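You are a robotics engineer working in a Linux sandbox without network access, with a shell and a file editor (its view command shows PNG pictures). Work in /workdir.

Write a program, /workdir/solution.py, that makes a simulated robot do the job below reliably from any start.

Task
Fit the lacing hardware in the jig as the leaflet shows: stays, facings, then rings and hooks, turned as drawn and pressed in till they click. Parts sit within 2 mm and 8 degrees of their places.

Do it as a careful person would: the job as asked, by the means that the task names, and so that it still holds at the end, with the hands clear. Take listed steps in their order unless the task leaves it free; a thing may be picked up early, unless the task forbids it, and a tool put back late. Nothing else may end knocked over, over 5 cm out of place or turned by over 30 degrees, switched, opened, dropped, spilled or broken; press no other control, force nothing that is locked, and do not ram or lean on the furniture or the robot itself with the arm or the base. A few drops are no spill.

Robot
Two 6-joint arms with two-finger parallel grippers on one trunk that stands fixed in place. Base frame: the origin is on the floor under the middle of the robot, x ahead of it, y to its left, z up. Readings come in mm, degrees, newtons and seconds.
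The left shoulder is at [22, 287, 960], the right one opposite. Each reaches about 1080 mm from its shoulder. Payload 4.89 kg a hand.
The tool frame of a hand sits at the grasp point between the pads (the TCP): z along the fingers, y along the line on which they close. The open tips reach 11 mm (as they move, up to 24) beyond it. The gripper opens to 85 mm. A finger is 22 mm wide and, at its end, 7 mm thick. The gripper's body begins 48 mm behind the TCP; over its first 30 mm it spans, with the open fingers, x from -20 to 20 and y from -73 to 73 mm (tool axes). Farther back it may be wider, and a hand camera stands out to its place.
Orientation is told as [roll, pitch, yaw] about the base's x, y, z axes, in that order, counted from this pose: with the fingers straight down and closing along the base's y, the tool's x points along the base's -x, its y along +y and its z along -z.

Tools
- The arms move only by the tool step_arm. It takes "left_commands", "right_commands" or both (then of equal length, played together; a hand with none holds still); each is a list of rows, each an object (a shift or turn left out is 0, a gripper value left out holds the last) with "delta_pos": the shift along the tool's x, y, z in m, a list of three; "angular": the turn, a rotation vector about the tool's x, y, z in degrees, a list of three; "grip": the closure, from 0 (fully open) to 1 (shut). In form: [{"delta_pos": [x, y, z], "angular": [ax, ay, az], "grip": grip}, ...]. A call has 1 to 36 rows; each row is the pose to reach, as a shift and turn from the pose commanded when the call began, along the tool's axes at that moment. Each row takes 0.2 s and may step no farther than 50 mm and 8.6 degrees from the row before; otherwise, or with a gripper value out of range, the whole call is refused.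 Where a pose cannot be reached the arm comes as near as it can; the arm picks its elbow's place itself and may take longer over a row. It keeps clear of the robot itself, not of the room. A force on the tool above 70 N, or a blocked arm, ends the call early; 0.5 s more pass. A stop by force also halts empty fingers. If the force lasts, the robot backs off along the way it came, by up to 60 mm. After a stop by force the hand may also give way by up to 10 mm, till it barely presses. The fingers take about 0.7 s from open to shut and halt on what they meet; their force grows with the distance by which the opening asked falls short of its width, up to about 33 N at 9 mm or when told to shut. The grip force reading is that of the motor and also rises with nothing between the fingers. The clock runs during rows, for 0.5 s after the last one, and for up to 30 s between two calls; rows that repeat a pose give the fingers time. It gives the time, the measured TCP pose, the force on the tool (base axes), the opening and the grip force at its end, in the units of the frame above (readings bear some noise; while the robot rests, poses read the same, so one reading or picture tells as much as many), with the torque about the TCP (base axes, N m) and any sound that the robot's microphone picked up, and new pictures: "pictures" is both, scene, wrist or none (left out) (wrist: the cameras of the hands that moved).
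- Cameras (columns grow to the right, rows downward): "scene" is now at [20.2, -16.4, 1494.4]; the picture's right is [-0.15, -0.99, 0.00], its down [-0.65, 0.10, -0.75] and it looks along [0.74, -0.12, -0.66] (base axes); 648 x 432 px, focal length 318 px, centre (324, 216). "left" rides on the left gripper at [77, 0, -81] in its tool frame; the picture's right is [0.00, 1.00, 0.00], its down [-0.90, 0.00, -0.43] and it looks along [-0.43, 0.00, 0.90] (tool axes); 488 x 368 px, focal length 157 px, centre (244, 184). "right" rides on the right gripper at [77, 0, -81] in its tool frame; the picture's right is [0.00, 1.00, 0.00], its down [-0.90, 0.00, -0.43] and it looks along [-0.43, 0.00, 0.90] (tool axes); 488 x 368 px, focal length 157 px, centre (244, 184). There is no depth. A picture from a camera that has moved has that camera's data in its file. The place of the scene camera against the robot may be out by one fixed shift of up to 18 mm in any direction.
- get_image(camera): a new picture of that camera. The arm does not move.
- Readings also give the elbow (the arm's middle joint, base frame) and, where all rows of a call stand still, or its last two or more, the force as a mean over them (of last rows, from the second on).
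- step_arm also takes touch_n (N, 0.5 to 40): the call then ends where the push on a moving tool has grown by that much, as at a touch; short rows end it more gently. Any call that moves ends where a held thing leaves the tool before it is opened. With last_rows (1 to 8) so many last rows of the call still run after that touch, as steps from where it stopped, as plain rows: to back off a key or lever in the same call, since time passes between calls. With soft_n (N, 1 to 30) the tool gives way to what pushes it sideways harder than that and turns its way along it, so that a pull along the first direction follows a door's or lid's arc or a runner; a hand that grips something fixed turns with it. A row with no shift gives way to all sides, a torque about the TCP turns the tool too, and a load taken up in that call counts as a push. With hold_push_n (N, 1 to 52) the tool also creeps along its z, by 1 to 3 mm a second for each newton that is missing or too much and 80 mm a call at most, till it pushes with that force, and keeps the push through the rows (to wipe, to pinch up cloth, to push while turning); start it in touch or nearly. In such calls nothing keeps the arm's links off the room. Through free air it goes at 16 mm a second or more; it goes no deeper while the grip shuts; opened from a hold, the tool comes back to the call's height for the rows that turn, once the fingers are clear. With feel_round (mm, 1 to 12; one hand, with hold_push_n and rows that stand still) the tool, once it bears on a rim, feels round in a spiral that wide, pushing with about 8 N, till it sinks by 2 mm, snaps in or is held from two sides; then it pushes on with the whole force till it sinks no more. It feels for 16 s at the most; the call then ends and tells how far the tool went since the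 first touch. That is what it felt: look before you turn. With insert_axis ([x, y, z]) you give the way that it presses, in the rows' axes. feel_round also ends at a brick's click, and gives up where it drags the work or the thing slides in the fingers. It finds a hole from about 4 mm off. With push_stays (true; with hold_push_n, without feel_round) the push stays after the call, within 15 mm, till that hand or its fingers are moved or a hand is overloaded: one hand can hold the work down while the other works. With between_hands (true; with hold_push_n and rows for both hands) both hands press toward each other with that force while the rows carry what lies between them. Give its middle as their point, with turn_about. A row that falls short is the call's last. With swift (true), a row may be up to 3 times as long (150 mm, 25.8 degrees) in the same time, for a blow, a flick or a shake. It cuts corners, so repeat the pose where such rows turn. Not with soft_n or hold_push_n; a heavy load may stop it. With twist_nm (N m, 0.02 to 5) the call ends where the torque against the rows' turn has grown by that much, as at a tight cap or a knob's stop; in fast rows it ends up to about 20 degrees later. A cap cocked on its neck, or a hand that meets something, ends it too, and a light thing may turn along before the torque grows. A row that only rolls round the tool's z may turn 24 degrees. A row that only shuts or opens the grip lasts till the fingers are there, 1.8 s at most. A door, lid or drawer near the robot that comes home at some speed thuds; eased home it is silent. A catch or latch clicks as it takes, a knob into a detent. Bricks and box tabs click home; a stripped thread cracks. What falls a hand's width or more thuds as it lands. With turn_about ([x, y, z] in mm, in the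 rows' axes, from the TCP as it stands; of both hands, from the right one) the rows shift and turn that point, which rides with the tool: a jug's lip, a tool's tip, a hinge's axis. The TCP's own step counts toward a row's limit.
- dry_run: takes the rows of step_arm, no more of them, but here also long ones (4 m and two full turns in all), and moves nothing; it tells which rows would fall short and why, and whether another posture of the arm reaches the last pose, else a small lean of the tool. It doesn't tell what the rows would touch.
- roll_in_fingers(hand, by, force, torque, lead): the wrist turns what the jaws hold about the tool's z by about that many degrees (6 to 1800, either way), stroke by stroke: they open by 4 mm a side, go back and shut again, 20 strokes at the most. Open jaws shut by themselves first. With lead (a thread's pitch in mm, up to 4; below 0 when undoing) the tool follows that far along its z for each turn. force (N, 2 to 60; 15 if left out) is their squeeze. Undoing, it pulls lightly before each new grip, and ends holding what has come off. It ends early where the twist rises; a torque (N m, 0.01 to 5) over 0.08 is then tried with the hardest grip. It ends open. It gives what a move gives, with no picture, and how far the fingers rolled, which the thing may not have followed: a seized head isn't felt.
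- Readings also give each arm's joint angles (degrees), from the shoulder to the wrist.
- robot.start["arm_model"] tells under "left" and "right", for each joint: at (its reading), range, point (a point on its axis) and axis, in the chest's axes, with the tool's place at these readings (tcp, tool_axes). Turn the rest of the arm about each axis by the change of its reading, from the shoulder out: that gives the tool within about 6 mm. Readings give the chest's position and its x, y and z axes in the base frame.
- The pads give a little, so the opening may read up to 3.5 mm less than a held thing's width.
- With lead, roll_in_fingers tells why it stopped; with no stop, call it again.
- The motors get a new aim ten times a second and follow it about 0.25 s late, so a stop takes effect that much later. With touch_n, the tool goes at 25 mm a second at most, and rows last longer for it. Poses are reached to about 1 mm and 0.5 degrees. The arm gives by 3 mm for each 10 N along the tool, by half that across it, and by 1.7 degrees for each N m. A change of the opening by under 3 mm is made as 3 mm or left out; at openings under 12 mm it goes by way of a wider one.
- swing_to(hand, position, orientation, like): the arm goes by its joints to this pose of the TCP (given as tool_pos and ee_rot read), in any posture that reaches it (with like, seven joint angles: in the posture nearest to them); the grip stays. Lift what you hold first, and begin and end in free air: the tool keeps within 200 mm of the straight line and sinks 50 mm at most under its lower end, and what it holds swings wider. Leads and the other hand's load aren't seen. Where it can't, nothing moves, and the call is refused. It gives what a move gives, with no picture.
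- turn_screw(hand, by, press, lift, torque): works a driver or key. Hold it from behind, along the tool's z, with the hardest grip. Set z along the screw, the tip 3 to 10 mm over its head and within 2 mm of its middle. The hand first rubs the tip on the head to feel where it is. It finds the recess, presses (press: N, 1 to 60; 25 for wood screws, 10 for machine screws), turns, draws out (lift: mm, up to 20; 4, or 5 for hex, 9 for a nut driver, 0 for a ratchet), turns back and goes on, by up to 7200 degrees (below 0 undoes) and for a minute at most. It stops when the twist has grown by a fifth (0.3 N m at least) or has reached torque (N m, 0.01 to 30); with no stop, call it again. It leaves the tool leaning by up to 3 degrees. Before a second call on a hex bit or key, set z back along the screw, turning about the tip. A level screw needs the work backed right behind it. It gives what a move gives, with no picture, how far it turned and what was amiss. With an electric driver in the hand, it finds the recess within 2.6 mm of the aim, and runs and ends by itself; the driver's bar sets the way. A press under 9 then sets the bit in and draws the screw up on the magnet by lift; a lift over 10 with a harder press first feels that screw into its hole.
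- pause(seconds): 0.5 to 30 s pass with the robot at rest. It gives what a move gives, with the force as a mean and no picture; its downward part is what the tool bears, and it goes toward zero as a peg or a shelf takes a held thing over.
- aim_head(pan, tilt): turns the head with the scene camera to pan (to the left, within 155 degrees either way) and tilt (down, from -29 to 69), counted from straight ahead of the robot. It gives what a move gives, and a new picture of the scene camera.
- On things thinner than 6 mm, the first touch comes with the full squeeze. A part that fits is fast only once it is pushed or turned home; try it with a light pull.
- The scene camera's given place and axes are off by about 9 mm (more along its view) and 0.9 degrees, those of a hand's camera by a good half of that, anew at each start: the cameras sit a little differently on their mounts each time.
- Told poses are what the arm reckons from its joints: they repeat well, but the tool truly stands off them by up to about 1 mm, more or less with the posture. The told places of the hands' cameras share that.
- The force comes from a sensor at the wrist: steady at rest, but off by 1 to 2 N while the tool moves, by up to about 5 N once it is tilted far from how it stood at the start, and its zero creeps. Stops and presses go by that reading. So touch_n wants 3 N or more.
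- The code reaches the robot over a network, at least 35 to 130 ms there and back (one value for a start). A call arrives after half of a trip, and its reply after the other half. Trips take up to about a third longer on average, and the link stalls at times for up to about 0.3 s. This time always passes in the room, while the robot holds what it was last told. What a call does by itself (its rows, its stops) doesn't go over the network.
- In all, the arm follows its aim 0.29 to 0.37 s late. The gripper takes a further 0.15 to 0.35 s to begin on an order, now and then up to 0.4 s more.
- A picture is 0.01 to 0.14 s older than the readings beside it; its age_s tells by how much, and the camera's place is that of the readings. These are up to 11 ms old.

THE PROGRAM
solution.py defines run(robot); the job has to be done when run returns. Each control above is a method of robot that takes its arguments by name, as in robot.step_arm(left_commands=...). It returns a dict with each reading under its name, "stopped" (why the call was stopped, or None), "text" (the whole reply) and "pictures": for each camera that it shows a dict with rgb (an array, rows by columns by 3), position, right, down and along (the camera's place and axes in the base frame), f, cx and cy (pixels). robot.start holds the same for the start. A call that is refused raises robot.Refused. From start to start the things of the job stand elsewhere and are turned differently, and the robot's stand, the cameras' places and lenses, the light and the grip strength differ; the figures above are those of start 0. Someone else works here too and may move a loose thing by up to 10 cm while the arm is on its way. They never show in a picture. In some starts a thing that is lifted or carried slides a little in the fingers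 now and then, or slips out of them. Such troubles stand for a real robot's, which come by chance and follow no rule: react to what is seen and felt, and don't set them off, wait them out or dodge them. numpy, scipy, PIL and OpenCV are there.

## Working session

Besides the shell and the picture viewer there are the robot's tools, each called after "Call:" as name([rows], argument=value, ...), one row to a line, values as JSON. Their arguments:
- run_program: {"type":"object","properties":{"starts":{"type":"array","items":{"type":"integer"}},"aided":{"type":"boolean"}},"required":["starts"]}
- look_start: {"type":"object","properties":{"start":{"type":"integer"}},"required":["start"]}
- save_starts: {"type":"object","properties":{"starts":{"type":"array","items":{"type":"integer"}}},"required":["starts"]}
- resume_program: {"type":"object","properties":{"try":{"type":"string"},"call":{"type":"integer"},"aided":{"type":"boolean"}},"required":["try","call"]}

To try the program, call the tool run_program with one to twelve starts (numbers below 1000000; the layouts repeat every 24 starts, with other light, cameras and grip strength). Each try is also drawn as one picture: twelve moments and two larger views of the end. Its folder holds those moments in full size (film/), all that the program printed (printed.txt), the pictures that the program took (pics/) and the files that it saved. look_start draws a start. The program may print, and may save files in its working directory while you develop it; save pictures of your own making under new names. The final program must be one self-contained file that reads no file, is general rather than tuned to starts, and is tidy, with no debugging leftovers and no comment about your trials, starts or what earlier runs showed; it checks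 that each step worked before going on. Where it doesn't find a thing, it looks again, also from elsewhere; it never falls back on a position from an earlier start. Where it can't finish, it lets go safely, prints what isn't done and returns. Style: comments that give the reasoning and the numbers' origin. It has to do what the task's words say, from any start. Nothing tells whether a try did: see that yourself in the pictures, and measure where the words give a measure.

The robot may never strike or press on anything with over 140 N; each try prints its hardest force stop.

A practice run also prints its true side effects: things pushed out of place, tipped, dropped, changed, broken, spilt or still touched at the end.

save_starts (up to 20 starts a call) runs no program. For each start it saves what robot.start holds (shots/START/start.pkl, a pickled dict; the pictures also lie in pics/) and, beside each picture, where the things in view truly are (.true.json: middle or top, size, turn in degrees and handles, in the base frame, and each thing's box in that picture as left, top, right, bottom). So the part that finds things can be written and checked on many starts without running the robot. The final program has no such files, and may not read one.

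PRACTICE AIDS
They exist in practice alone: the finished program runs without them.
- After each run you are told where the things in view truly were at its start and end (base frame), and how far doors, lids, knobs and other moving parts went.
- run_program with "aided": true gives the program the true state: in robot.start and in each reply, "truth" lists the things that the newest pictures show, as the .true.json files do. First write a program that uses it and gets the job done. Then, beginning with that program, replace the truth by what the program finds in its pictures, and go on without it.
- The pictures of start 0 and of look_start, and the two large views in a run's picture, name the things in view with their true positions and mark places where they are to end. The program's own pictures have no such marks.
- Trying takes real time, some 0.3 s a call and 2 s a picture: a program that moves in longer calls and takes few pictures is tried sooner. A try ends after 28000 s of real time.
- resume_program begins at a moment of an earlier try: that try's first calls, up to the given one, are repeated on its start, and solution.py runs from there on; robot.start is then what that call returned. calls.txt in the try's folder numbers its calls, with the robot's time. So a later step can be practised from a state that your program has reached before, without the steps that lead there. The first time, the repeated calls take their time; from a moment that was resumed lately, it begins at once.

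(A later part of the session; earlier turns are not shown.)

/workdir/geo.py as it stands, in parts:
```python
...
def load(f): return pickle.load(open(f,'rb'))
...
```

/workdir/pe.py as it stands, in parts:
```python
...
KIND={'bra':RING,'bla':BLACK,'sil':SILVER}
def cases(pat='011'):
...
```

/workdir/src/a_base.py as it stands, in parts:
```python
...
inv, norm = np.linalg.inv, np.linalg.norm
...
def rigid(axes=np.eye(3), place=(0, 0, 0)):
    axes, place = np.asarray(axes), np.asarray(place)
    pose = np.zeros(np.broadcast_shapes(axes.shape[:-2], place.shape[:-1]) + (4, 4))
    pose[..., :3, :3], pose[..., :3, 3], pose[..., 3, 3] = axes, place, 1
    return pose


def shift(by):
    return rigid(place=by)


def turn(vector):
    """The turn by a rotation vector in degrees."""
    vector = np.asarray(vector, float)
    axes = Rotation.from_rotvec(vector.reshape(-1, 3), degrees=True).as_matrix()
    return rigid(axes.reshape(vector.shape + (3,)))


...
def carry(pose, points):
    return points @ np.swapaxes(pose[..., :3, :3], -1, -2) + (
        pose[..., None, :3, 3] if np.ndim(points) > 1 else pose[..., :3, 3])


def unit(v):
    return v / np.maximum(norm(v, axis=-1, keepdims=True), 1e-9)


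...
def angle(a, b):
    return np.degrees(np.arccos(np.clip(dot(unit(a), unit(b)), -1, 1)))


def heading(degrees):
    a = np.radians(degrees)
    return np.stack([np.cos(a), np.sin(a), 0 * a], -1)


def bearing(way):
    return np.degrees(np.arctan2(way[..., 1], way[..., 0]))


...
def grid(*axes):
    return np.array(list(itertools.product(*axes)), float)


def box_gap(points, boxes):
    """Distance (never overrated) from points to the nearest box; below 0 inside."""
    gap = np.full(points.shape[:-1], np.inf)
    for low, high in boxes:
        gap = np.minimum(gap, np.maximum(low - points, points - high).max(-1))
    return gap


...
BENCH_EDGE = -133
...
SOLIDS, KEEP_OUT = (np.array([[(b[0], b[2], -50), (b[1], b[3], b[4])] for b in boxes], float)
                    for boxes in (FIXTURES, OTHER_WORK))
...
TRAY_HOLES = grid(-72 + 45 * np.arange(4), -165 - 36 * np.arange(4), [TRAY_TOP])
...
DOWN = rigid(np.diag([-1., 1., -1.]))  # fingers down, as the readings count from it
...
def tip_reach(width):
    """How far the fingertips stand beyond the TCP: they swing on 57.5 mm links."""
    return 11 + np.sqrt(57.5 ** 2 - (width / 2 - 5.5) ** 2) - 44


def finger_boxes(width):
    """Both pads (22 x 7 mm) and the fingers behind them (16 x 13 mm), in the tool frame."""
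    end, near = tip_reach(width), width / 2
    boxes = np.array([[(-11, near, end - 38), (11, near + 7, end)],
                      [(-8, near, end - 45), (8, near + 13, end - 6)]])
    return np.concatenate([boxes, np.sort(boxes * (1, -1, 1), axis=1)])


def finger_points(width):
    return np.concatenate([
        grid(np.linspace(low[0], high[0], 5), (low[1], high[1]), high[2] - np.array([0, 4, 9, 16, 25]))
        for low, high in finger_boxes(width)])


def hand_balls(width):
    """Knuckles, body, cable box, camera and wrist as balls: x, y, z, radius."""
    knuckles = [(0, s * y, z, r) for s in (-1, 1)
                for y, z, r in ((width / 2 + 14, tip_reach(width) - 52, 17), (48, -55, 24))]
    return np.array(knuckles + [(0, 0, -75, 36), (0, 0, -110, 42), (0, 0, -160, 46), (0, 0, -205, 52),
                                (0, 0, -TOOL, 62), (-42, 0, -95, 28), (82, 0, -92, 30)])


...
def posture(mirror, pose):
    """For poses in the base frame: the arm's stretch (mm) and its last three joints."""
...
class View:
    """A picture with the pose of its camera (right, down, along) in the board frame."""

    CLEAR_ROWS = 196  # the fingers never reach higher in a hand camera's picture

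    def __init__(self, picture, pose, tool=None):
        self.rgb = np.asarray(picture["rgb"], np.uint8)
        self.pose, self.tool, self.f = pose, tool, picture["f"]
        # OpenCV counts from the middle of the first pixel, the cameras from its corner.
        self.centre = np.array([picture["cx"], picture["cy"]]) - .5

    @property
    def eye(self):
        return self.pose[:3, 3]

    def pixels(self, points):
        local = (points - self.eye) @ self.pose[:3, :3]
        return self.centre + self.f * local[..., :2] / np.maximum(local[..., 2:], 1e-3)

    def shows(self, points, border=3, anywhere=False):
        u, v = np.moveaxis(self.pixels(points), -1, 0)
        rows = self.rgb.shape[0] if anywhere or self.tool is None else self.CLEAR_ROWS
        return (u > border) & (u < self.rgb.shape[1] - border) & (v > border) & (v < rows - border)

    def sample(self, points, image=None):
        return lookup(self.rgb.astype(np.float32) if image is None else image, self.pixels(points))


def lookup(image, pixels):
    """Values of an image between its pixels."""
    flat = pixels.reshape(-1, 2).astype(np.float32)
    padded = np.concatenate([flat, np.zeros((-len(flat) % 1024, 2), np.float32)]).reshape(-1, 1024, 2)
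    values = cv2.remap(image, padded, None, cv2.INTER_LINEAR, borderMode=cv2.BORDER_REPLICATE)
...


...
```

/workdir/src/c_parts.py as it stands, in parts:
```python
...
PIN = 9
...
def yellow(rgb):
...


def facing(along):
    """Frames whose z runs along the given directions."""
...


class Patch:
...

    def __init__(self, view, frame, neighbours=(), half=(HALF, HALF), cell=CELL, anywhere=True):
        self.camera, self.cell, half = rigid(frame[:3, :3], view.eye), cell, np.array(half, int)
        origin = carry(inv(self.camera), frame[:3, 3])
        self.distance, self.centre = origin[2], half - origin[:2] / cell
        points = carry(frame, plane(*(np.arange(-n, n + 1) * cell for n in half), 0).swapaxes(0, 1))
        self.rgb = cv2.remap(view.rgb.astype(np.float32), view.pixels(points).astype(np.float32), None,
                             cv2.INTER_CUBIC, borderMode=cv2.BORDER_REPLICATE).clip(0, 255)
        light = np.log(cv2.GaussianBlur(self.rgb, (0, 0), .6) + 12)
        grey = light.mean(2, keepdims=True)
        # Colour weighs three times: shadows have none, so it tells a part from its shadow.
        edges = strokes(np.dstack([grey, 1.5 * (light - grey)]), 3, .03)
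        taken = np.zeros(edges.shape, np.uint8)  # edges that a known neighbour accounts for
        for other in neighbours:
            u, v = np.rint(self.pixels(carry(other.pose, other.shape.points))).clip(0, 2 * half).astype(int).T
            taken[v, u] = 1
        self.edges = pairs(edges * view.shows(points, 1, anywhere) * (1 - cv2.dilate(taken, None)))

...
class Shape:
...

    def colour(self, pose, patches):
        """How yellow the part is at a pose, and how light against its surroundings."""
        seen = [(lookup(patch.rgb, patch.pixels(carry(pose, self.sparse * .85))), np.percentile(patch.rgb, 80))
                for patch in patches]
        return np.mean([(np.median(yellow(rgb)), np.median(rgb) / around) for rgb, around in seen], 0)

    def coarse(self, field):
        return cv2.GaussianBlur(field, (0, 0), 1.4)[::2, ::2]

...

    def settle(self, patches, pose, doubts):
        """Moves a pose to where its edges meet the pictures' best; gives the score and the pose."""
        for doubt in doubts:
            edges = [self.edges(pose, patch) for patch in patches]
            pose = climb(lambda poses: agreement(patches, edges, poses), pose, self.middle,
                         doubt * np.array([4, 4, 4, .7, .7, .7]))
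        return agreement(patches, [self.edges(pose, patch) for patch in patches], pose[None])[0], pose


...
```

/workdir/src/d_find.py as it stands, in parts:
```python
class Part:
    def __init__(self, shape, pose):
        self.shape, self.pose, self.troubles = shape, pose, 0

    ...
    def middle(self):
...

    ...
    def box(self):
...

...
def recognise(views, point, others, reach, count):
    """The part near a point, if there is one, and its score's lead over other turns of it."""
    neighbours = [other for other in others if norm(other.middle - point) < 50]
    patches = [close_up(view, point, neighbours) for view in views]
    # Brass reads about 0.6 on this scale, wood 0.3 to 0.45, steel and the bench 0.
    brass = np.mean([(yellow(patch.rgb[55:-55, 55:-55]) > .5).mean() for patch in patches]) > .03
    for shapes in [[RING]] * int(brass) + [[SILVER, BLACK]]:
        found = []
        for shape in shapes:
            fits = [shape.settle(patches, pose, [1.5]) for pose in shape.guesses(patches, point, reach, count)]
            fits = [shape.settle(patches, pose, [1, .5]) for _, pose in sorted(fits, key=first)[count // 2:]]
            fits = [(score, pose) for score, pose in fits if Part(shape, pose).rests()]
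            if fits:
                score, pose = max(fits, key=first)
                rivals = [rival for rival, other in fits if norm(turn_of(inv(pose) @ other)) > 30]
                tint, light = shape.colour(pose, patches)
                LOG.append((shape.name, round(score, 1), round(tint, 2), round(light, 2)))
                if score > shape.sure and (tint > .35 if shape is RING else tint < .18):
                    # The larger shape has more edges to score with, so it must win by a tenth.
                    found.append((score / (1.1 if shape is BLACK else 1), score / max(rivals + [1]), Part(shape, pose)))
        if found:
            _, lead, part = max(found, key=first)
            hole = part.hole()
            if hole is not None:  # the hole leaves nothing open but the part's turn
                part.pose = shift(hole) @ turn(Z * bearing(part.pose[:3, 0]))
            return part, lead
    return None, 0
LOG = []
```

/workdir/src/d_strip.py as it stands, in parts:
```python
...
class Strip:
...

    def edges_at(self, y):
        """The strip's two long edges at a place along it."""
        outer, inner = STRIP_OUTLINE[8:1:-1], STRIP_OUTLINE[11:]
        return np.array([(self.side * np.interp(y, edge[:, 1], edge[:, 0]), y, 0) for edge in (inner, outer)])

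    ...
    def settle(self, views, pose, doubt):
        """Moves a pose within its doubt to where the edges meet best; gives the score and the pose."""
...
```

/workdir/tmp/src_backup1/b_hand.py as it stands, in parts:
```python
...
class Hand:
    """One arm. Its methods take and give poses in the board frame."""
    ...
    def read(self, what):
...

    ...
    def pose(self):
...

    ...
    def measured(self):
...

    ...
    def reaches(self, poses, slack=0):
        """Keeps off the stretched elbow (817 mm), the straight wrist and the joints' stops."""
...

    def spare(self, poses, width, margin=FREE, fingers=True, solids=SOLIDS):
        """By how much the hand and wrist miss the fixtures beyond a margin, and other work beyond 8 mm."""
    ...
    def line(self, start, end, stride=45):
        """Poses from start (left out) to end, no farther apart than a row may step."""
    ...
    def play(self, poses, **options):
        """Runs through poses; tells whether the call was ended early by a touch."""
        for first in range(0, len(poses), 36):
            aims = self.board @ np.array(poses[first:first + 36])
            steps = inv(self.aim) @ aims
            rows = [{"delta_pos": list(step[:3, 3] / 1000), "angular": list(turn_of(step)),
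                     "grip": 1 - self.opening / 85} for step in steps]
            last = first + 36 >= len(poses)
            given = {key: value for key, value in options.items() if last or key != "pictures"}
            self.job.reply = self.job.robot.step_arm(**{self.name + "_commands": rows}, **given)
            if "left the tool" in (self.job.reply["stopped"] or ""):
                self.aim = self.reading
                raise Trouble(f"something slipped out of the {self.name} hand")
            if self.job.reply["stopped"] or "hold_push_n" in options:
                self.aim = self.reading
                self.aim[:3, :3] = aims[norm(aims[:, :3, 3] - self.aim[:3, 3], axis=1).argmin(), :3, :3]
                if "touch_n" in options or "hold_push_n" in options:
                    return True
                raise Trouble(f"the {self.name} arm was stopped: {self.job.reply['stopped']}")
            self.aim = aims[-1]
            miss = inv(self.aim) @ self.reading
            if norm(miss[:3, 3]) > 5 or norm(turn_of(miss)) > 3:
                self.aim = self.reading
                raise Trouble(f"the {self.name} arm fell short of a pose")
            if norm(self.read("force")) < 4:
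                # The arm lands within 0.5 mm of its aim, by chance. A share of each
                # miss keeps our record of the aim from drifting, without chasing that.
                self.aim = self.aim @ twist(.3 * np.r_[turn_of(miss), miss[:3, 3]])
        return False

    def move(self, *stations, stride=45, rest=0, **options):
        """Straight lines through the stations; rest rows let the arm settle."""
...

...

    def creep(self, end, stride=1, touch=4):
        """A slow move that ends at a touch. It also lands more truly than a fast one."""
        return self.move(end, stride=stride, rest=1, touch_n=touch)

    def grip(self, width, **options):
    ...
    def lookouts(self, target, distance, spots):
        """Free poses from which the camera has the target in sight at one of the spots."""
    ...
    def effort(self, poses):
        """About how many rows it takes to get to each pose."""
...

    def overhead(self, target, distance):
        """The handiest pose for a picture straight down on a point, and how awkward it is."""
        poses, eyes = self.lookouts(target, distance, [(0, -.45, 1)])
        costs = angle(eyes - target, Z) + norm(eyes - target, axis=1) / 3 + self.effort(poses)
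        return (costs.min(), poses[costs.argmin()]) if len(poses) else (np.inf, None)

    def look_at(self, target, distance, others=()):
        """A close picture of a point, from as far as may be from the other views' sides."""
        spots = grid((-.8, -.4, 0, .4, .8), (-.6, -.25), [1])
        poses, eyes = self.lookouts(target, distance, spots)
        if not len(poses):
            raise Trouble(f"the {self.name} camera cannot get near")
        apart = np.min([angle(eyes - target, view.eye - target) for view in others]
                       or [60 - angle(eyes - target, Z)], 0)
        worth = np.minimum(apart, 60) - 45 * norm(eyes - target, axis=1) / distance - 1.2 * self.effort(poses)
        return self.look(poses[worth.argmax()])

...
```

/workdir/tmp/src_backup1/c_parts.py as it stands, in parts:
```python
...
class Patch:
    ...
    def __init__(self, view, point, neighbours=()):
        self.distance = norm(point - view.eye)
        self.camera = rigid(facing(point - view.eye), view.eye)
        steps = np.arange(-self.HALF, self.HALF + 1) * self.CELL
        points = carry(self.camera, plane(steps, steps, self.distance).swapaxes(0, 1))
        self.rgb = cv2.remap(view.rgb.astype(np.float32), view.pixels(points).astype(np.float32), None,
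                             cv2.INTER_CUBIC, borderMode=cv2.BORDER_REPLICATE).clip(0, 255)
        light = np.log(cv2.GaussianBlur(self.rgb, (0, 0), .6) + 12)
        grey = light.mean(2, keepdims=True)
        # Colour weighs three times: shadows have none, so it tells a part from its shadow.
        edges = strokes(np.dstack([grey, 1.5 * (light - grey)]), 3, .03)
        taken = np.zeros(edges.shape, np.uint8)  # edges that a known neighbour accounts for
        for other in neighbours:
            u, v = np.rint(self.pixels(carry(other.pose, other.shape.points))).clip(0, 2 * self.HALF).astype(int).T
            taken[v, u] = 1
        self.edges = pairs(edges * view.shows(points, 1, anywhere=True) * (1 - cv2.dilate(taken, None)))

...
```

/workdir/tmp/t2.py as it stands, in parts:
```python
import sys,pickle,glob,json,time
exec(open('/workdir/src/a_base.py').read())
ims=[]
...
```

```bash
cd /workdir && python3 - <<'E'
p='/workdir/src/c_parts.py'; s=open(p).read()
s=s.replace(', cell=CELL, anywhere=True):',', cell=CELL):').replace('view.shows(points, 1, anywhere)','view.shows(points, 1, anywhere=True)')
open(p,'w').write(s)
p='/workdir/src/d_strip.py'; s=open(p).read()
s=s.replace('''    def edges_at(self, y):''','''    @property
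    def points(self):
        return carry(self.pose, self.rim)

    def edges_at(self, y):''')
open(p,'w').write(s)
p='/workdir/src/d_find.py'; s=open(p).read()
s=s.replace('self.shape, self.pose, self.troubles = shape, pose, 0','self.shape, self.pose = shape, pose')
s=s.replace('''                LOG.append((shape.name, round(score, 1), round(tint, 2), round(light, 2)))
''','').replace('LOG = []\n','')
s=s.replace('tint, light = shape.colour(pose, patches)','tint = shape.tint(pose, patches)')
s=s.replace('''            hole = part.hole()
            if hole is not None:  # the hole leaves nothing open but the part's turn
                part.pose = shift(hole) @ turn(Z * bearing(part.pose[:3, 0]))
''','''            hole = part.hole()
            if hole is not None:  # the hole leaves nothing open but the part's turn and a little play
                upright = shift(hole) @ turn(Z * bearing(part.pose[:3, 0]))
                part.pose = part.shape.settle(patches, upright, [1, .5], (0, 0, 2, .2, .2, .1))[1]
''')
open(p,'w').write(s)
p='/workdir/src/c_parts.py'; s=open(p).read()
a=s.index('    def colour(self'); b=s.index('    def coarse(')
s=s[:a]+'''    def tint(self, pose, patches):
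        """How yellow the part is at a pose."""
        inside = carry(pose, self.sparse * .85)
        return np.mean([np.median(yellow(lookup(patch.rgb, patch.pixels(inside)))) for patch in patches])

'''+s[b:]
s=s.replace('def settle(self, patches, pose, doubts):','def settle(self, patches, pose, shares, doubt=(4, 4, 4, .7, .7, .7)):')
s=s.replace('''        for doubt in doubts:
            edges''','''        for share in shares:
            edges''').replace('''pose, self.middle,
                         doubt * np.array([4, 4, 4, .7, .7, .7]))''','''pose, self.middle, share * np.array(doubt))''')
open(p,'w').write(s)

p='/workdir/src/b_hand.py'; s=open(p).read()
s=s.replace('''    def creep(self, end, stride=1, touch=4):
        """A slow move that ends at a touch. It also lands more truly than a fast one."""
        return self.move(end, stride=stride, rest=1, touch_n=touch)
''','''    def creep(self, end, touch=4):
        """A slow move that ends at a touch, slowest toward its end. It also lands more truly than a fast one."""
        back, left = self.pose[:3, 3] - end[:3, 3], [0, 0]
        while left[-1] < norm(back):
            left.append(left[-1] + np.clip(left[-1] / 3, .5, 2))
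        return self.play([shift(unit(back) * far) @ end for far in left[-2::-1]], touch_n=touch)

    def gap_to(self, pose):
        return norm(self.measured[:3, 3] - pose[:3, 3])
''')
a=s.index('    def overhead('); b=s.index('    def look_at(')
s=s[:a]+'''    def overhead(self, target, distance, points):
        """The handiest pose for a picture straight down on a target that shows some points, and its cost."""
        poses, eyes = self.lookouts(target, distance, [(0, -.45, 1)])
        local = carry(inv(poses @ self.mount), points)
        aside, down = np.moveaxis(local[..., :2] / local[..., 2:], -1, 0)
        hidden = (abs(aside) > 1.45) | (down < -1.1) | (down > .07)
        costs = angle(eyes - target, Z) + norm(eyes - target, axis=1) / 3 + self.effort(poses) + 60 * hidden.mean(1)
        return (costs.min(), poses[costs.argmin()]) if len(poses) else (np.inf, None)

'''+s[b:]
s=s.replace('''            if "left the tool" in''','''            self.job.heard += self.job.reply.get("heard") or ""
            if "left the tool" in''')
open(p,'w').write(s)
E
cat > src/e_plan.py <<'E'


# ------------------------------------------------------------------ choosing grasps
# Costs are rough odds against success, on the scale of one for each degree by which
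# a pin still leans when it is let go.

YAWS = np.arange(0, 360, 15)


class Table:
    """Columns of equal length; indexing picks rows."""

    def __init__(self, **columns):
        self.__dict__ = columns

    def __getitem__(self, rows):
        return Table(**{name: column[rows] for name, column in vars(self).items()})

    def __len__(self):
        return len(self.cost)

    @staticmethod
    def join(tables):
        return Table(**{name: np.concatenate([vars(table)[name] for table in tables]) for name in vars(tables[0])})

    def best(self, count=None):
        return self[np.argsort(self.cost)[:count]]


def finger_gap(tools, width, opening, solids, others):
    """How near the fingers come to walls and to other things, open or shut; below 0 if they hit."""
    boxes = finger_boxes(opening)
    boxes[:, 1, 2] += tip_reach(width) - tip_reach(opening)
    points = carry(tools, np.vstack([finger_points(width)[:2 * 25:5], finger_points(opening)]))
    points = carry(tools, finger_sweep(width, opening))
    gap, low_end, high_end = np.full(len(tools), 9.), points.min(1) - 9, points.max(1) + 9
    for low, high in solids:  # to skim a top is harmless, so only points below it count
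        near = ((low_end < high) & (high_end > low)).all(1) & (low_end[:, 2] + 9 < high[2] + .15) & (gap > 0)
        aside = box_gap(points[near, :, :2], [(low[:2], high[:2])])
        gap[near] = np.minimum(gap[near], np.where(points[near, :, 2] < high[2] + .15, aside, 9).min(1))
    for other in others:
        cloud = other.points[::3]
        near = ((low_end < cloud.max(0)) & (high_end > cloud.min(0))).all(1) & (gap > 0)
        gap[near] = np.minimum(gap[near], box_gap(carry(inv(tools[near]), cloud), boxes).min(1) - .7)
    return gap


def hand_fits(hand, tools, opening, others):
    solids = np.concatenate([SOLIDS] + [[other.box] for other in others])
    fits = hand.reaches(tools)
    fits[fits] = hand.spare(tools[fits], opening, 5, False, solids) > 0
    return fits


def lowest_finger(tools, width):
    """Height of the fingers' lowest corner, for tools that close along a level line."""
    return tools[..., 2, 3] + tip_reach(width) * tools[..., 2, 2] - 11 * abs(tools[..., 2, 0])


def grips(part, kinds):
    """Lines to close along: kind, axis, width, the two points that the pads touch, and a cost.

    Kinds 0 and 1 are the shape's sure grips. Kind 2 is any level line, to get a part out of a corner.
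    """
    for kind, (axis, touched) in enumerate(part.shape.grips):
        if kind in kinds:
            touched = np.array(touched)
            yield kind, part.pose[:3, :3] @ axis, np.ptp(touched @ axis), carry(part.pose, touched), 4 * kind
    if 2 in kinds:
        points = part.points
        for axis in heading(np.r_[np.arange(0, 180, 15), bearing(part.pose[:3, :3].T)]):
            along = points @ axis
            touched = np.array([points[along < along.min() + .6].mean(0), points[along > along.max() - .6].mean(0)])
            # A grip whose two points do not face each other twists the part as it shuts.
            yield 2, axis, np.ptp(along), touched, 12 + .7 * angle(touched[1] - touched[0], axis)


def holds(hand, part, others, kinds):
    """The free grasps of a part."""
    tables = []
    for kind, axis, width, touched, cost in grips(part, kinds):
        if abs(axis[2]) > .65:
            continue
        down = unit(axis * axis[2] - Z)
        frame = rigid(np.stack([np.cross(axis, down), axis, down], 1), touched.mean(0))
        pitch, flip, aside, depth = grid(
            np.arange(-60, 61, 7.5 if kind < 2 else 15), (0, 180), (-8.5, -6, -3, 0, 3, 6, 8.5),
            (1, 1.5, 2, 2.4, 3.2, 4.2, 5.5, 7.5, 10) if kind < 2 else (2, 3.2, 5, 7.5)).T
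        tools = (frame @ turn(pitch[:, None] * Y) @ turn(flip[:, None] * Z)
                 @ shift(aside[:, None] * X + (depth - tip_reach(width))[:, None] * Z))
        local = carry(inv(tools), touched)
        cover = np.minimum(11 - abs(local[..., 0]), tip_reach(width) - local[..., 2]).min(1)
        same = np.ones(len(tools))
        table = Table(tool=tools, width=width * same, kind=kind * same,
                      cost=cost + 25 / np.maximum(cover, .1) + .1 * angle(tools[:, :3, 2], -Z))
        table = table[(cover > .7) & (lowest_finger(tools, width) > 0)]
        table = table[hand_fits(hand, table.tool, width + 8, others)]
        for play in (8, 4.5) if len(table) else ():
            gap = finger_gap(table.tool, width, width + play, hand.job.solids, others)
            tables.append(table[gap > .5])
            tables[-1].opening = tables[-1].width + play
            tables[-1].cost += 12 / gap[gap > .5] + 40 / play
    if not tables:
        return []
    grasps = Table.join(tables)
    for failed in hand.job.failures:  # after a miss, try something else
        grasps.cost += 25 * ((norm(grasps.tool[:, :3, 3] - failed[:3, 3], axis=1) < 12)
                             & (abs(grasps.tool[:, :3, 1] @ failed[:3, 1]) > .95))
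    return grasps


def stand_costs(hands, seat):
    """For each hole of the tray and each of YAWS: how far a hand must lean to take a part from there to a seat."""
    pitch, flip = grid(np.arange(-30, 31, 7.5), (0, 180)).T
    grasps = turn(pitch[:, None] * Y) @ turn(flip[:, None] * Z) @ shift(Z * 25) @ DOWN
    stands = shift(TRAY_HOLES)[:, None, None] @ turn(YAWS[:, None, None] * Z) @ grasps
    leans = np.min([np.where(hand.reaches(stands, -4) & hand.reaches(seat @ grasps, -4), abs(pitch), 50)
                    for hand in hands], (0, 3))
    return np.max([np.roll(leans, step, 1) for step in (-1, 0, 1)], 0)  # a part turns a little as it drops in


def plan_fitting(hand, part, others, seat):
    """The best lengthwise grasp from above that also suits a seat in the jig, or None."""
    grasps = holds(hand, part, others, [0])
    if not len(grasps):
        return None
    grasps.goal = seat @ inv(part.pose) @ grasps.tool
    grasps.lean = angle(grasps.goal[:, :3, 2], -Z)
    grasps.cost += grasps.lean + abs(carry(inv(grasps.goal), seat[:3, 3])[:, 0])
    grasps = grasps[(grasps.lean < 35) & (lowest_finger(grasps.goal, grasps.width) > seat[2, 3] - .3)]
    grasps = grasps[hand_fits(hand, grasps.goal, 36, others)]
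    if len(grasps):
        grasps = grasps[finger_gap(grasps.goal, grasps.width[0], grasps.width[0] + 4.5, [], others) > .3]
    return grasps.best()[0] if len(grasps) else None


def plan_move(hand, part, others, kinds, place_costs):
    """The best grasp and place on the tray to bring a part nearer to standing in a hole, or None.

    A grasp can only turn a part about the line that it closes along. If that brings the pin within
    50 degrees of plumb it is aimed at a hole; else the part is laid down, to be grasped anew.
    """
    grasps = holds(hand, part, others, kinds)
    if not len(grasps):
        return None
    # First the hand's pitch at the tray, with the hole at the origin.
    pitches = np.arange(-80, 81, 5)
    ways = grasps.best(1200)
    ways = ways[np.repeat(np.arange(len(ways)), len(pitches))]
    ways.pitch = np.resize(pitches, len(ways))
    tools = turn(ways.pitch[:, None] * Y) @ DOWN
    poses = tools @ inv(ways.tool) @ part.pose
    ways.lean = angle(poses[:, :3, 2], Z)
    head = part.shape.sparse[part.shape.sparse[:, 2] > 0][::8]
    tip = carry(poses, (1.2 - PIN) * Z) - 1.2 * Z
    fingers = lowest_finger(tools, ways.width)
    body = (poses[:, 2, :3] @ head.T).min(1) + poses[:, 2, 3]
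    ways.sink = np.minimum(fingers, body) - tip[:, 2]  # how deep the pin may go
    ways.aimed = (ways.lean < 50) & (ways.sink > 2.2)
    drop = np.maximum(np.minimum(body, tip[:, 2]) - fingers, 0)
    ways.cost += .05 * abs(ways.pitch) + np.where(ways.aimed, ways.lean + 40 / np.maximum(ways.sink, 1),
                                                  75 + 2 * drop + .3 * np.maximum(ways.lean - 60, 0))
    spot = np.where(ways.aimed[:, None], tip, carry(poses, part.shape.middle))
    spot[:, 2] = np.minimum(np.minimum(fingers, body), np.where(ways.aimed, np.inf, tip[:, 2]))
    ways.goal = shift(-spot) @ tools
    # Then the hole and the side that the hand comes from, for the best way at each pitch.
    ways = Table.join([ways[ways.pitch == pitch].best(1) for pitch in pitches])
    hole, yaw = grid(np.flatnonzero(np.isfinite(place_costs[:, 0])), YAWS).T
    count = len(ways)
    ways = ways[np.repeat(np.arange(count), len(hole))]
    ways.hole = np.tile(hole, count).astype(int)
    ways.goal = shift(TRAY_HOLES[ways.hole]) @ turn(np.tile(yaw, count)[:, None] * Z) @ ways.goal
    ways.pose = ways.goal @ inv(ways.tool) @ part.pose
    rolls = posture(hand.mirror, hand.board @ np.stack([ways.tool, ways.goal]))[3]
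    yaw = np.rint(bearing(ways.pose[:, :3, 0]) / 15).astype(int) % len(YAWS)
    borders = (abs(TRAY_HOLES[:, :2] - TRAY_HOLES[:, :2].mean(0)) > 40).sum(1)[ways.hole]
    # A part that is laid down may roll, and is best grasped again if its top faces the free side, the robot's.
    ways.cost += .02 * abs(rolls[0] - rolls[1]) + np.where(
        ways.aimed, place_costs[ways.hole, yaw] + (1 + ways.lean / 12) * borders,
        .2 * place_costs[ways.hole].min(1) + 6 * borders + 4 * ways.pose[:, 0, 2])
    ways = ways.best()
    for start in range(0, len(ways), 800):
        some = ways[start:start + 800]
        some = some[hand_fits(hand, some.goal, 36, others)]
        for k in range(len(some)):
            way = some[k]
            if (box_gap(carry(way.pose, part.shape.sparse), [other.box for other in others]).min() > 8
                    and finger_gap(way.goal[None], way.width, way.width + 7, [], others)[0] > 3):
                return way
    return None


def plan_drag(hand, part, others):
    """For a part that no grasp reaches: shut fingers on its top, and the way toward the most room."""
    points = part.points
    top, ways = points[points[:, 2] > points[:, 2].max() - 1].mean(0), heading(np.arange(0, 360, 30))
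    walls = [box for box in hand.job.solids if box[1, 2] > points[:, 2].min() + 2]
    rest = np.vstack([other.points[::5] for other in others])

    def room(moved):
        return min(box_gap(moved, walls).min(), cKDTree(rest).query(moved)[0].min(), moved[:, 0].min() - BENCH_EDGE)

    way = max(ways, key=lambda way: room(points[::4] + 5 * way) + min(room(points[::4] + 12 * way), 8))
    lean, side, spin = grid((0, 15, 30), np.arange(0, 360, 45), np.arange(0, 360, 30)).T
    tools = shift(top) @ turn(lean[:, None] * heading(side)) @ turn(spin[:, None] * Z) @ DOWN @ shift(-Z * tip_reach(0))
    costs = lean + hand.effort(tools) + 30 / np.maximum(finger_gap(tools, 0, 0, hand.job.solids, others), .1)
    ways = Table(tool=tools, goal=shift(12 * way) @ tools, cost=costs)
    ways = ways[hand_fits(hand, ways.tool, 0, others) & hand_fits(hand, ways.goal, 0, others)]
    return ways.best()[0] if len(ways) else None


def plan_strip(hand, strip, others):
    """The best grasp across a strip that also suits its seat, or None.

    The fingers must come between the jig's two rims, and hold best toward TOE, where the strip hardly
    tapers. The camera should look along it. The tips go 2.7 mm deep: under a stay, but not a facing.
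    """
    tables = []
    for y, cost in ((44, 0), (28, 10), (12, 20), (-16, 30), (-36, 40)):
        ends = np.array([strip.edges_at(y + step) for step in (-11, 11)])
        along, width = ends[1].mean(0) - ends[0].mean(0), norm(ends[0, 0] - ends[0, 1])
        pitch, flip = grid(np.arange(-30, 31, 5), (0, 180)).T
        tools = turn(Z * (bearing(along) + flip)[:, None]) @ turn(pitch[:, None] * Y) @ DOWN
        tools = shift(ends.mean((0, 1)) - Z * (lowest_finger(tools, width) + 2.7)[:, None]
                      - tip_reach(width) * tools[:, :3, 2] * (1, 1, 0)) @ tools
        same = np.ones(len(tools))
        table = Table(tool=strip.pose @ tools, goal=strip.seat @ tools, width=width * same,
                      opening=(width + 10) * same, cost=cost + abs(pitch) + flip / 2)
        gap = finger_gap(shift(Z * 1.5) @ table.tool, width, width + 10, hand.job.solids, others)
        table.cost += 20 / np.maximum(gap, .1)
        tables.append(table[hand_fits(hand, table.tool, 38, []) & hand_fits(hand, table.goal, 38, [])])
    ways = Table.join(tables)
    for failed in hand.job.failures:
        ways.cost += 15 * (norm(ways.tool[:, :3, 3] - failed[:3, 3], axis=1) < 10)
    return ways.best()[0] if len(ways) else None
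E
python3 - <<'E'
p='/workdir/src/e_plan.py'; s=open(p).read()
s=s.replace('''    points = carry(tools, np.vstack([finger_points(width)[:2 * 25:5], finger_points(opening)]))
''','')
open(p,'w').write(s)
p='/workdir/src/a_base.py'; s=open(p).read()
a=s.index('def finger_points'); b=s.index('def hand_balls')
s=s[:a]+'''def finger_sweep(width, opening):
    """Points on the open fingers' outsides, and on the ends of the pads when they are shut."""
    pad, finger = finger_boxes(opening)[:2]
    points = np.vstack([grid(np.linspace(-11, 11, 5), [pad[1, 1]], pad[1, 2] - np.array([0, 5, 11, 20])),
                        grid((-8, 0, 8), [finger[1, 1]], finger[1, 2] - np.array([0, 6, 14, 25])),
                        grid(np.linspace(-11, 11, 5), (width / 2, width / 2 + 7), [tip_reach(width)]),
                        grid((-11, 11), [width / 2], tip_reach(width) - np.array([5, 11, 20]))])
    return np.vstack([points, points * (1, -1, 1)])


'''+s[b:]
open(p,'w').write(s)
E
cat > pl.py <<'E'
from pe import *
class FJ: pass
def fake(run):
    st=pickle.load(open(f'runs/{run}/cal.pkl','rb')); hs=[]; j=FJ(); j.solids=np.concatenate([SOLIDS,KEEP_OUT]); j.failures=[]
    for d in st['hands']:
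        h=Hand.__new__(Hand); h.__dict__.update(d); h.job=j; hs.append(h)
    return hs
if __name__=='__main__':
  H=pickle.load(open('tmp/hyp.pkl','rb')); C=cases()+cases('009')
  for run in sys.argv[1:]:
    hs=fake(run); parts=[Part(KIND[o['name'][:3]],H[r,k][0][1]) for r,k,o,vs in C if r==run]
    seat=shift((31,84,29))@turn(Z*90); SC=stand_costs(hs,seat); print(run,hs[0].board[:2,3],SC.min(1))
    for p in parts:
        h=p.hole()
        if h is not None: p.pose=shift(h)@turn(Z*bearing(p.pose[:3,0]))
    for p in parts:
        others=[o for o in parts if o is not p]; t0=time.time()
        hc=SC.copy()
        hc[box_gap(TRAY_HOLES,[o.box for o in others])<12]=np.inf
        out=f"{p.shape.name[:3]} {p.middle.round()} t{angle(p.pose[:3,2],Z):.0f}"
        if p.hole() is not None:
            for h in hs:
                w=plan_fitting(h,p,others,seat)
                if w is not None: out+=f" | {h.name} fit cost {w.cost:.0f} lean {w.lean:.0f} op {w.opening-w.width}"
        else:
          for kinds in ([0,1],[2]):
            W=[(h,plan_move(h,p,others,kinds,hc)) for h in hs[::-1]]
            for h,w in W:
                if w is not None: out+=f" | {h.name[0]} k{w.kind:.0f} c{w.cost:.0f} pk{angle(w.tool[:3,2],-Z):.0f} pl{w.pitch} ln{w.lean:.0f} s{w.sink:.1f} {'AIM' if w.aimed else 'lay'} h{w.hole}"
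        print(out,f'{time.time()-t0:.1f}s',flush=True)
E
python3 pl.py 011_start0 011_start4 011_start9
```

```text
011_start0 [ 732.46 -119.43] [0. 0. 0. 0. 0. 0. 0. 0. 0. 0. 0. 0. 0. 0. 0. 0.]
rin [-99. -44.   7.] t7 | r k1 c34 pk8 pl0 ln0 s9.0 AIM h6 | l k1 c36 pk23 pl15 ln0 s9.0 AIM h4 | r k2 c43 pk0 pl-5 ln3 s7.6 AIM h9 | l k2 c46 pk0 pl-5 ln3 s7.6 AIM h0 0.9s
rin [  32. -305.    7.] t11 | r k1 c53 pk10 pl15 ln1 s6.3 AIM h9 | r k2 c52 pk0 pl-5 ln8 s7.4 AIM h6 0.4s
rin [ 113. -153.    5.] t61 | r k0 c34 pk15 pl-75 ln1 s5.7 AIM h1 | r k2 c51 pk15 pl-75 ln6 s4.7 AIM h1 0.2s
rin [-111. -324.    6.] t62 | r k0 c30 pk3 pl60 ln2 s5.2 AIM h6 | r k2 c47 pk60 pl0 ln2 s6.6 AIM h9 | l k2 c92 pk45 pl10 ln14 s5.6 AIM h1 0.3s
rin [102. -50.   7.] t5 | r k1 c26 pk1 pl5 ln0 s8.9 AIM h6 | l k1 c30 pk30 pl-25 ln0 s9.0 AIM h6 | r k2 c36 pk0 pl5 ln1 s8.8 AIM h6 | l k2 c41 pk30 pl-25 ln1 s8.9 AIM h5 0.5s
rin [ -36. -335.    8.] t179 | r k1 c107 pk53 pl55 ln73 s-3.5 lay h6 | r k2 c117 pk45 pl55 ln81 s-4.9 lay h6 0.4s
rin [ 109. -274.    7.] t11 | r k1 c30 pk4 pl10 ln1 s7.6 AIM h9 | r k2 c44 pk15 pl-5 ln3 s7.6 AIM h6 0.4s
sil [-106. -244.    7.] t113 | r k2 c105 pk0 pl60 ln61 s-0.8 lay h5 | l k2 c115 pk60 pl-20 ln44 s0.2 lay h5 0.4s
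sil [-107. -202.    7.] t53 | r k0 c51 pk30 pl-15 ln8 s3.6 AIM h6 | l k0 c78 pk53 pl-80 ln26 s4.1 AIM h0 | r k2 c66 pk30 pl-15 ln9 s4.0 AIM h9 | l k2 c107 pk60 pl-75 ln38 s4.0 AIM h1 0.5s
sil [95. 26. 14.] t109 | r k2 c120 pk30 pl-10 ln101 s-8.3 lay h6 | l k2 c123 pk15 pl-20 ln110 s-7.6 lay h5 0.4s
sil [  18. -273.   19.] t0 | right fit cost 32 lean 0 op 8.0 0.1s
sil [ 116. -215.    8.] t113 | r k1 c102 pk30 pl-15 ln68 s-3.3 lay h6 | r k2 c121 pk30 pl-15 ln68 s-3.3 lay h6 0.3s
bla [  70. -300.   15.] t104 | r k2 c113 pk0 pl0 ln104 s-8.1 lay h6 0.5s
sil [-100.   65.   15.] t109 | r k0 c59 pk15 pl-80 ln14 s4.7 AIM h0 | l k0 c60 pk15 pl80 ln14 s4.7 AIM h0 | r k2 c86 pk15 pl-80 ln14 s3.5 AIM h0 | l k2 c88 pk15 pl-80 ln15 s2.8 AIM h0 1.1s
011_start4 [731.86 -20.38] [0. 0. 0. 0. 0. 0. 0. 0. 0. 0. 0. 0. 0. 0. 0. 0.]
rin [ 119. -258.    9.] t178 | r k1 c122 pk2 pl-55 ln127 s-10.6 lay h10 | r k2 c133 pk0 pl-45 ln137 s-11.1 lay h9 0.2s
rin [ 115. -141.    5.] t60 0.1s
rin [ -65. -273.   18.] t0 | right fit cost 33 lean 0 op 8.0 0.2s
rin [124. -66.   4.] t59 | r k0 c42 pk23 pl-70 ln12 s5.6 AIM h1 | l k0 c37 pk23 pl-75 ln7 s5.9 AIM h2 | r k2 c53 pk15 pl-70 ln4 s6.0 AIM h1 | l k2 c53 pk15 pl-70 ln4 s6.0 AIM h1 0.3s
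rin [-124. -197.    5.] t61 | r k2 c70 pk0 pl60 ln5 s7.2 AIM h6 | l k2 c70 pk0 pl60 ln5 s7.2 AIM h6 0.3s
rin [  88. -306.    8.] t6 | r k1 c26 pk8 pl0 ln1 s8.9 AIM h5 | r k2 c34 pk0 pl-5 ln2 s8.1 AIM h10 0.4s
sil [  18. -165.   19.] t0 | right fit cost 31 lean 0 op 8.0 0.2s
sil [  14. -323.    6.] t49 | r k1 c46 pk0 pl50 ln1 s4.3 AIM h6 | r k2 c53 pk0 pl50 ln1 s5.9 AIM h6 | l k2 c83 pk45 pl70 ln24 s5.8 AIM h2 0.3s
sil [-124. -273.    6.] t110 | r k0 c97 pk38 pl-5 ln67 s-0.8 lay h5 | l k0 c100 pk38 pl-5 ln67 s-0.8 lay h5 | r k2 c113 pk0 pl60 ln62 s-1.6 lay h10 | l k2 c115 pk0 pl65 ln58 s-0.9 lay h5 0.6s
sil [ -94. -135.   14.] t110 | r k0 c92 pk8 pl-75 ln42 s3.3 AIM h2 | l k0 c92 pk8 pl75 ln42 s3.3 AIM h1 | r k2 c123 pk30 pl20 ln63 s-1.0 lay h5 | l k2 c124 pk30 pl20 ln63 s-1.0 lay h5 0.8s
sil [ 128. -162.    7.] t110 | r k0 c105 pk23 pl10 ln77 s-2.6 lay h5 | l k0 c110 pk30 pl-5 ln85 s-3.7 lay h5 | r k2 c119 pk30 pl15 ln69 s-1.8 lay h5 | l k2 c124 pk30 pl15 ln69 s-1.8 lay h5 0.4s
rin [-113.  -38.    4.] t61 | r k2 c136 pk0 pl5 ln57 s0.3 lay h5 | l k2 c136 pk0 pl0 ln61 s-0.1 lay h5 0.2s
sil [ -44. -310.    7.] t119 | r k0 c82 pk15 pl-75 ln29 s5.5 AIM h0 | l k0 c112 pk30 pl55 ln94 s-5.1 lay h6 | r k2 c111 pk0 pl-75 ln44 s2.8 AIM h0 | l k2 c132 pk30 pl55 ln94 s-5.3 lay h6 0.4s
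011_start9 [ 832.01 -120.26] [0. 0. 0. 0. 0. 0. 0. 0. 0. 0. 0. 0. 0. 0. 0. 0.]
rin [ -91. -314.    4.] t37 | r k2 c90 pk45 pl-10 ln17 s6.4 AIM h10 0.2s
rin [120.  78.   5.] t60 | r k0 c35 pk15 pl-75 ln0 s3.1 AIM h2 | r k2 c57 pk15 pl-75 ln1 s3.1 AIM h2 | l k2 c78 pk30 pl-75 ln21 s3.7 AIM h1 0.2s
rin [105. -83.   7.] t15 | r k1 c29 pk32 pl20 ln0 s9.0 AIM h10 | r k2 c60 pk0 pl-10 ln10 s7.3 AIM h6 0.3s
rin [  39. -141.   13.] t61 | r k2 c65 pk15 pl-75 ln12 s3.9 AIM h1 0.3s
rin [  45. -324.    9.] t178 | r k0 c134 pk53 pl-20 ln106 s-10.2 lay h6 | r k2 c142 pk0 pl55 ln125 s-21.6 lay h6 0.3s
sil [-112.  -63.    9.] t90 0.5s
sil [-114. -241.    7.] t50 | r k1 c39 pk45 pl-5 ln0 s6.7 AIM h9 | r k2 c41 pk45 pl-5 ln0 s5.2 AIM h5 0.3s
sil [   7. -322.    6.] t50 | r k1 c88 pk23 pl10 ln17 s3.8 AIM h10 | r k2 c64 pk30 pl-75 ln5 s6.7 AIM h1 0.2s
sil [ 114. -165.    6.] t113 | r k2 c121 pk30 pl15 ln76 s-3.8 lay h9 0.2s
sil [ -34. -321.    7.] t50 | r k2 c70 pk30 pl15 ln5 s3.0 AIM h6 0.2s
rin [-119.  -84.    8.] t104 | r k0 c107 pk11 pl20 ln76 s-4.2 lay h9 | l k0 c121 pk11 pl45 ln51 s-5.3 lay h5 | r k2 c137 pk0 pl-20 ln98 s-6.8 lay h9 | l k2 c144 pk0 pl-35 ln93 s-6.7 lay h5 0.6s
bla [-121. -177.    7.] t101 | r k0 c66 pk8 pl-75 ln19 s4.1 AIM h1 | l k0 c111 pk45 pl-75 ln71 s-2.6 lay h2 | r k2 c77 pk15 pl-75 ln17 s4.5 AIM h1 | l k2 c132 pk30 pl-50 ln82 s-4.3 lay h5 0.6s
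```

```bash
cd /workdir && cat > tmp/pl2.py <<'E'
from pl import *
H=pickle.load(open('tmp/hyp.pkl','rb')); C=cases()+cases('009')
ex={}
for r,k,o,vs in C:
    key=(o['name'][:3],o['tilt'])
    if key in (('sil',108),('sil',90),('sil',180),('sil',48),('bla',102),('bla',52),('bla',90),('bla',180),('bra',60),('bra',180)): ex.setdefault(key,H[r,k][0][1])
hs=fake('011_start0')
for jig in ((682,80),(682,-70),(732,-120),(782,30),(832,80),(832,-20),(832,-120)):
    for h in hs: h.board=shift((*jig,760))
    SCs=[stand_costs(hs,shift((s*31,y,29))@turn(Z*90*s)) for s in (-1,1) for y in (84,60,36,-84)]
    print(jig,[ (int(c.min()),int((c.min(1)==c.min()).sum())) for c in SCs]); SC=SCs[4]
    out=''
    for key,pose in ex.items():
        S=KIND[key[0]]; p=Part(S,turn(Z*(180-bearing(pose[:3,2])))@pose)
        p.pose=shift(TRAY_HOLES[5]+(0,0,0)-(*p.middle[:2],p.points[:,2].min()))@p.pose
        W=[(plan_move(h,p,[],[0,1],SC),h) for h in hs]; W=[(w.cost,w,h) for w,h in W if w is not None]
        if not W: out+=f' {key} none'; continue
        c,w,h=min(W,key=first)
        out+=f" {key[0]}{key[1]}:{h.name[0]}k{w.kind:.0f} c{c:.0f} pk{angle(w.tool[:3,2],-Z):.0f} pl{w.pitch} ln{w.lean:.0f} s{w.sink:.1f} h{w.hole}|"
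    print(out)
E
PYTHONPATH=$PYTHONPATH:. python3 tmp/pl2.py
```

```text
(682, 80) [(0, 16), (0, 16), (0, 16), (0, 16), (0, 16), (0, 16), (0, 16), (0, 16)]
 bra60:rk0 c25 pk2 pl60 ln1 s5.2 h6| bra180:rk0 c109 pk1 pl60 ln119 s-12.0 h6| sil108:lk0 c55 pk8 pl-80 ln22 s6.5 h1| bla102:lk0 c49 pk8 pl-80 ln16 s6.8 h1| sil90:lk1 c54 pk3 pl-75 ln17 s5.4 h1| sil180:rk0 c104 pk15 pl65 ln99 s-6.2 h6| bla90:lk1 c51 pk1 pl-75 ln15 s5.6 h1| sil48:rk1 c34 pk0 pl-50 ln1 s3.7 h9| bla52:rk0 c28 pk14 pl60 ln0 s6.8 h6| bla180:rk0 c102 pk15 pl55 ln108 s-9.2 h10|
(682, -70) [(0, 16), (0, 16), (0, 16), (0, 16), (0, 16), (0, 16), (0, 16), (0, 16)]
 bra60:rk0 c25 pk2 pl60 ln1 s5.2 h6| bra180:rk0 c109 pk1 pl60 ln119 s-12.0 h6| sil108:lk0 c55 pk8 pl-80 ln22 s6.5 h1| bla102:lk0 c48 pk8 pl-80 ln16 s6.8 h1| sil90:lk1 c54 pk3 pl-75 ln17 s5.4 h1| sil180:rk0 c104 pk15 pl65 ln99 s-6.2 h6| bla90:lk1 c51 pk1 pl-75 ln15 s5.6 h1| sil48:rk1 c34 pk0 pl50 ln1 s3.7 h6| bla52:rk0 c28 pk14 pl60 ln0 s6.8 h6| bla180:rk0 c103 pk15 pl55 ln108 s-9.2 h6|
(732, -120) [(0, 16), (0, 16), (0, 16), (0, 16), (0, 16), (0, 16), (0, 16), (0, 16)]
 bra60:rk0 c26 pk2 pl60 ln1 s5.2 h6| bra180:rk0 c109 pk1 pl60 ln119 s-12.0 h6| sil108:rk0 c62 pk8 pl75 ln27 s5.8 h1| bla102:rk0 c54 pk8 pl75 ln21 s6.2 h1| sil90:rk1 c54 pk3 pl75 ln17 s5.4 h2| sil180:rk0 c104 pk15 pl65 ln99 s-6.2 h6| bla90:rk1 c51 pk1 pl75 ln15 s5.6 h2| sil48:rk1 c34 pk0 pl50 ln1 s3.7 h6| bla52:rk0 c28 pk14 pl60 ln0 s6.8 h6| bla180:rk0 c103 pk15 pl55 ln108 s-9.2 h6|
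(782, 30) [(0, 16), (0, 16), (0, 16), (0, 16), (0, 4), (0, 4), (0, 16), (0, 16)]
 bra60:rk0 c26 pk2 pl60 ln1 s5.2 h2| bra180:rk0 c111 pk1 pl65 ln114 s-11.4 h6| sil108:lk0 c55 pk8 pl-80 ln22 s6.5 h1| bla102:lk0 c49 pk8 pl-80 ln16 s6.8 h1| sil90:lk1 c54 pk3 pl-75 ln17 s5.4 h1| sil180:rk0 c106 pk15 pl65 ln99 s-6.2 h6| bla90:lk1 c51 pk1 pl-75 ln15 s5.6 h1| sil48:rk1 c35 pk0 pl50 ln1 s3.7 h2| bla52:rk0 c29 pk14 pl60 ln0 s6.8 h2| bla180:rk0 c105 pk15 pl55 ln108 s-9.2 h6|
(832, 80) [(0, 3), (0, 3), (0, 3), (0, 16), (0, 3), (0, 3), (0, 3), (7, 16)]
 bra60:rk0 c28 pk2 pl60 ln1 s5.2 h1| bra180:rk0 c113 pk1 pl60 ln119 s-12.0 h5| sil108:lk0 c56 pk8 pl-80 ln22 s6.5 h1| bla102:lk0 c49 pk8 pl-80 ln16 s6.8 h1| sil90:lk1 c54 pk3 pl-75 ln17 s5.4 h1| sil180:rk0 c107 pk15 pl65 ln99 s-6.2 h6| bla90:lk1 c48 pk8 pl-80 ln2 s7.1 h1| sil48:rk1 c36 pk0 pl50 ln1 s3.7 h1| bla52:rk0 c30 pk14 pl60 ln0 s6.8 h1| bla180:rk0 c106 pk60 pl-10 ln108 s-9.5 h5|
(832, -20) [(0, 16), (0, 16), (0, 16), (0, 16), (7, 1), (7, 1), (7, 16), (0, 16)]
 bra60:rk0 c37 pk2 pl60 ln1 s5.2 h0| bra180:rk0 c113 pk1 pl65 ln114 s-11.4 h6| sil108:rk0 c66 pk8 pl80 ln22 s6.5 h0| bla102:rk0 c59 pk8 pl80 ln16 s6.8 h0| sil90:rk1 c69 pk3 pl75 ln17 s5.4 h2| sil180:rk0 c107 pk15 pl65 ln99 s-6.2 h6| bla90:rk1 c66 pk1 pl75 ln15 s5.6 h2| sil48:rk1 c45 pk0 pl50 ln1 s3.7 h0| bla52:rk0 c39 pk14 pl60 ln0 s6.8 h0| bla180:rk0 c107 pk15 pl60 ln103 s-7.9 h6|
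(832, -120) [(0, 16), (0, 16), (0, 16), (0, 16), (0, 16), (0, 16), (0, 16), (0, 16)]
 bra60:rk0 c26 pk2 pl60 ln1 s5.2 h6| bra180:rk0 c111 pk1 pl60 ln119 s-12.0 h6| sil108:rk0 c59 pk8 pl80 ln22 s6.5 h3| bla102:rk0 c51 pk8 pl80 ln16 s6.8 h3| sil90:rk1 c50 pk3 pl80 ln12 s6.2 h3| sil180:rk0 c105 pk15 pl60 ln104 s-7.0 h6| bla90:rk1 c47 pk1 pl80 ln10 s6.3 h3| sil48:rk1 c35 pk0 pl50 ln1 s3.7 h6| bla52:rk0 c28 pk14 pl60 ln0 s6.8 h6| bla180:rk0 c103 pk15 pl55 ln108 s-9.2 h6|
```

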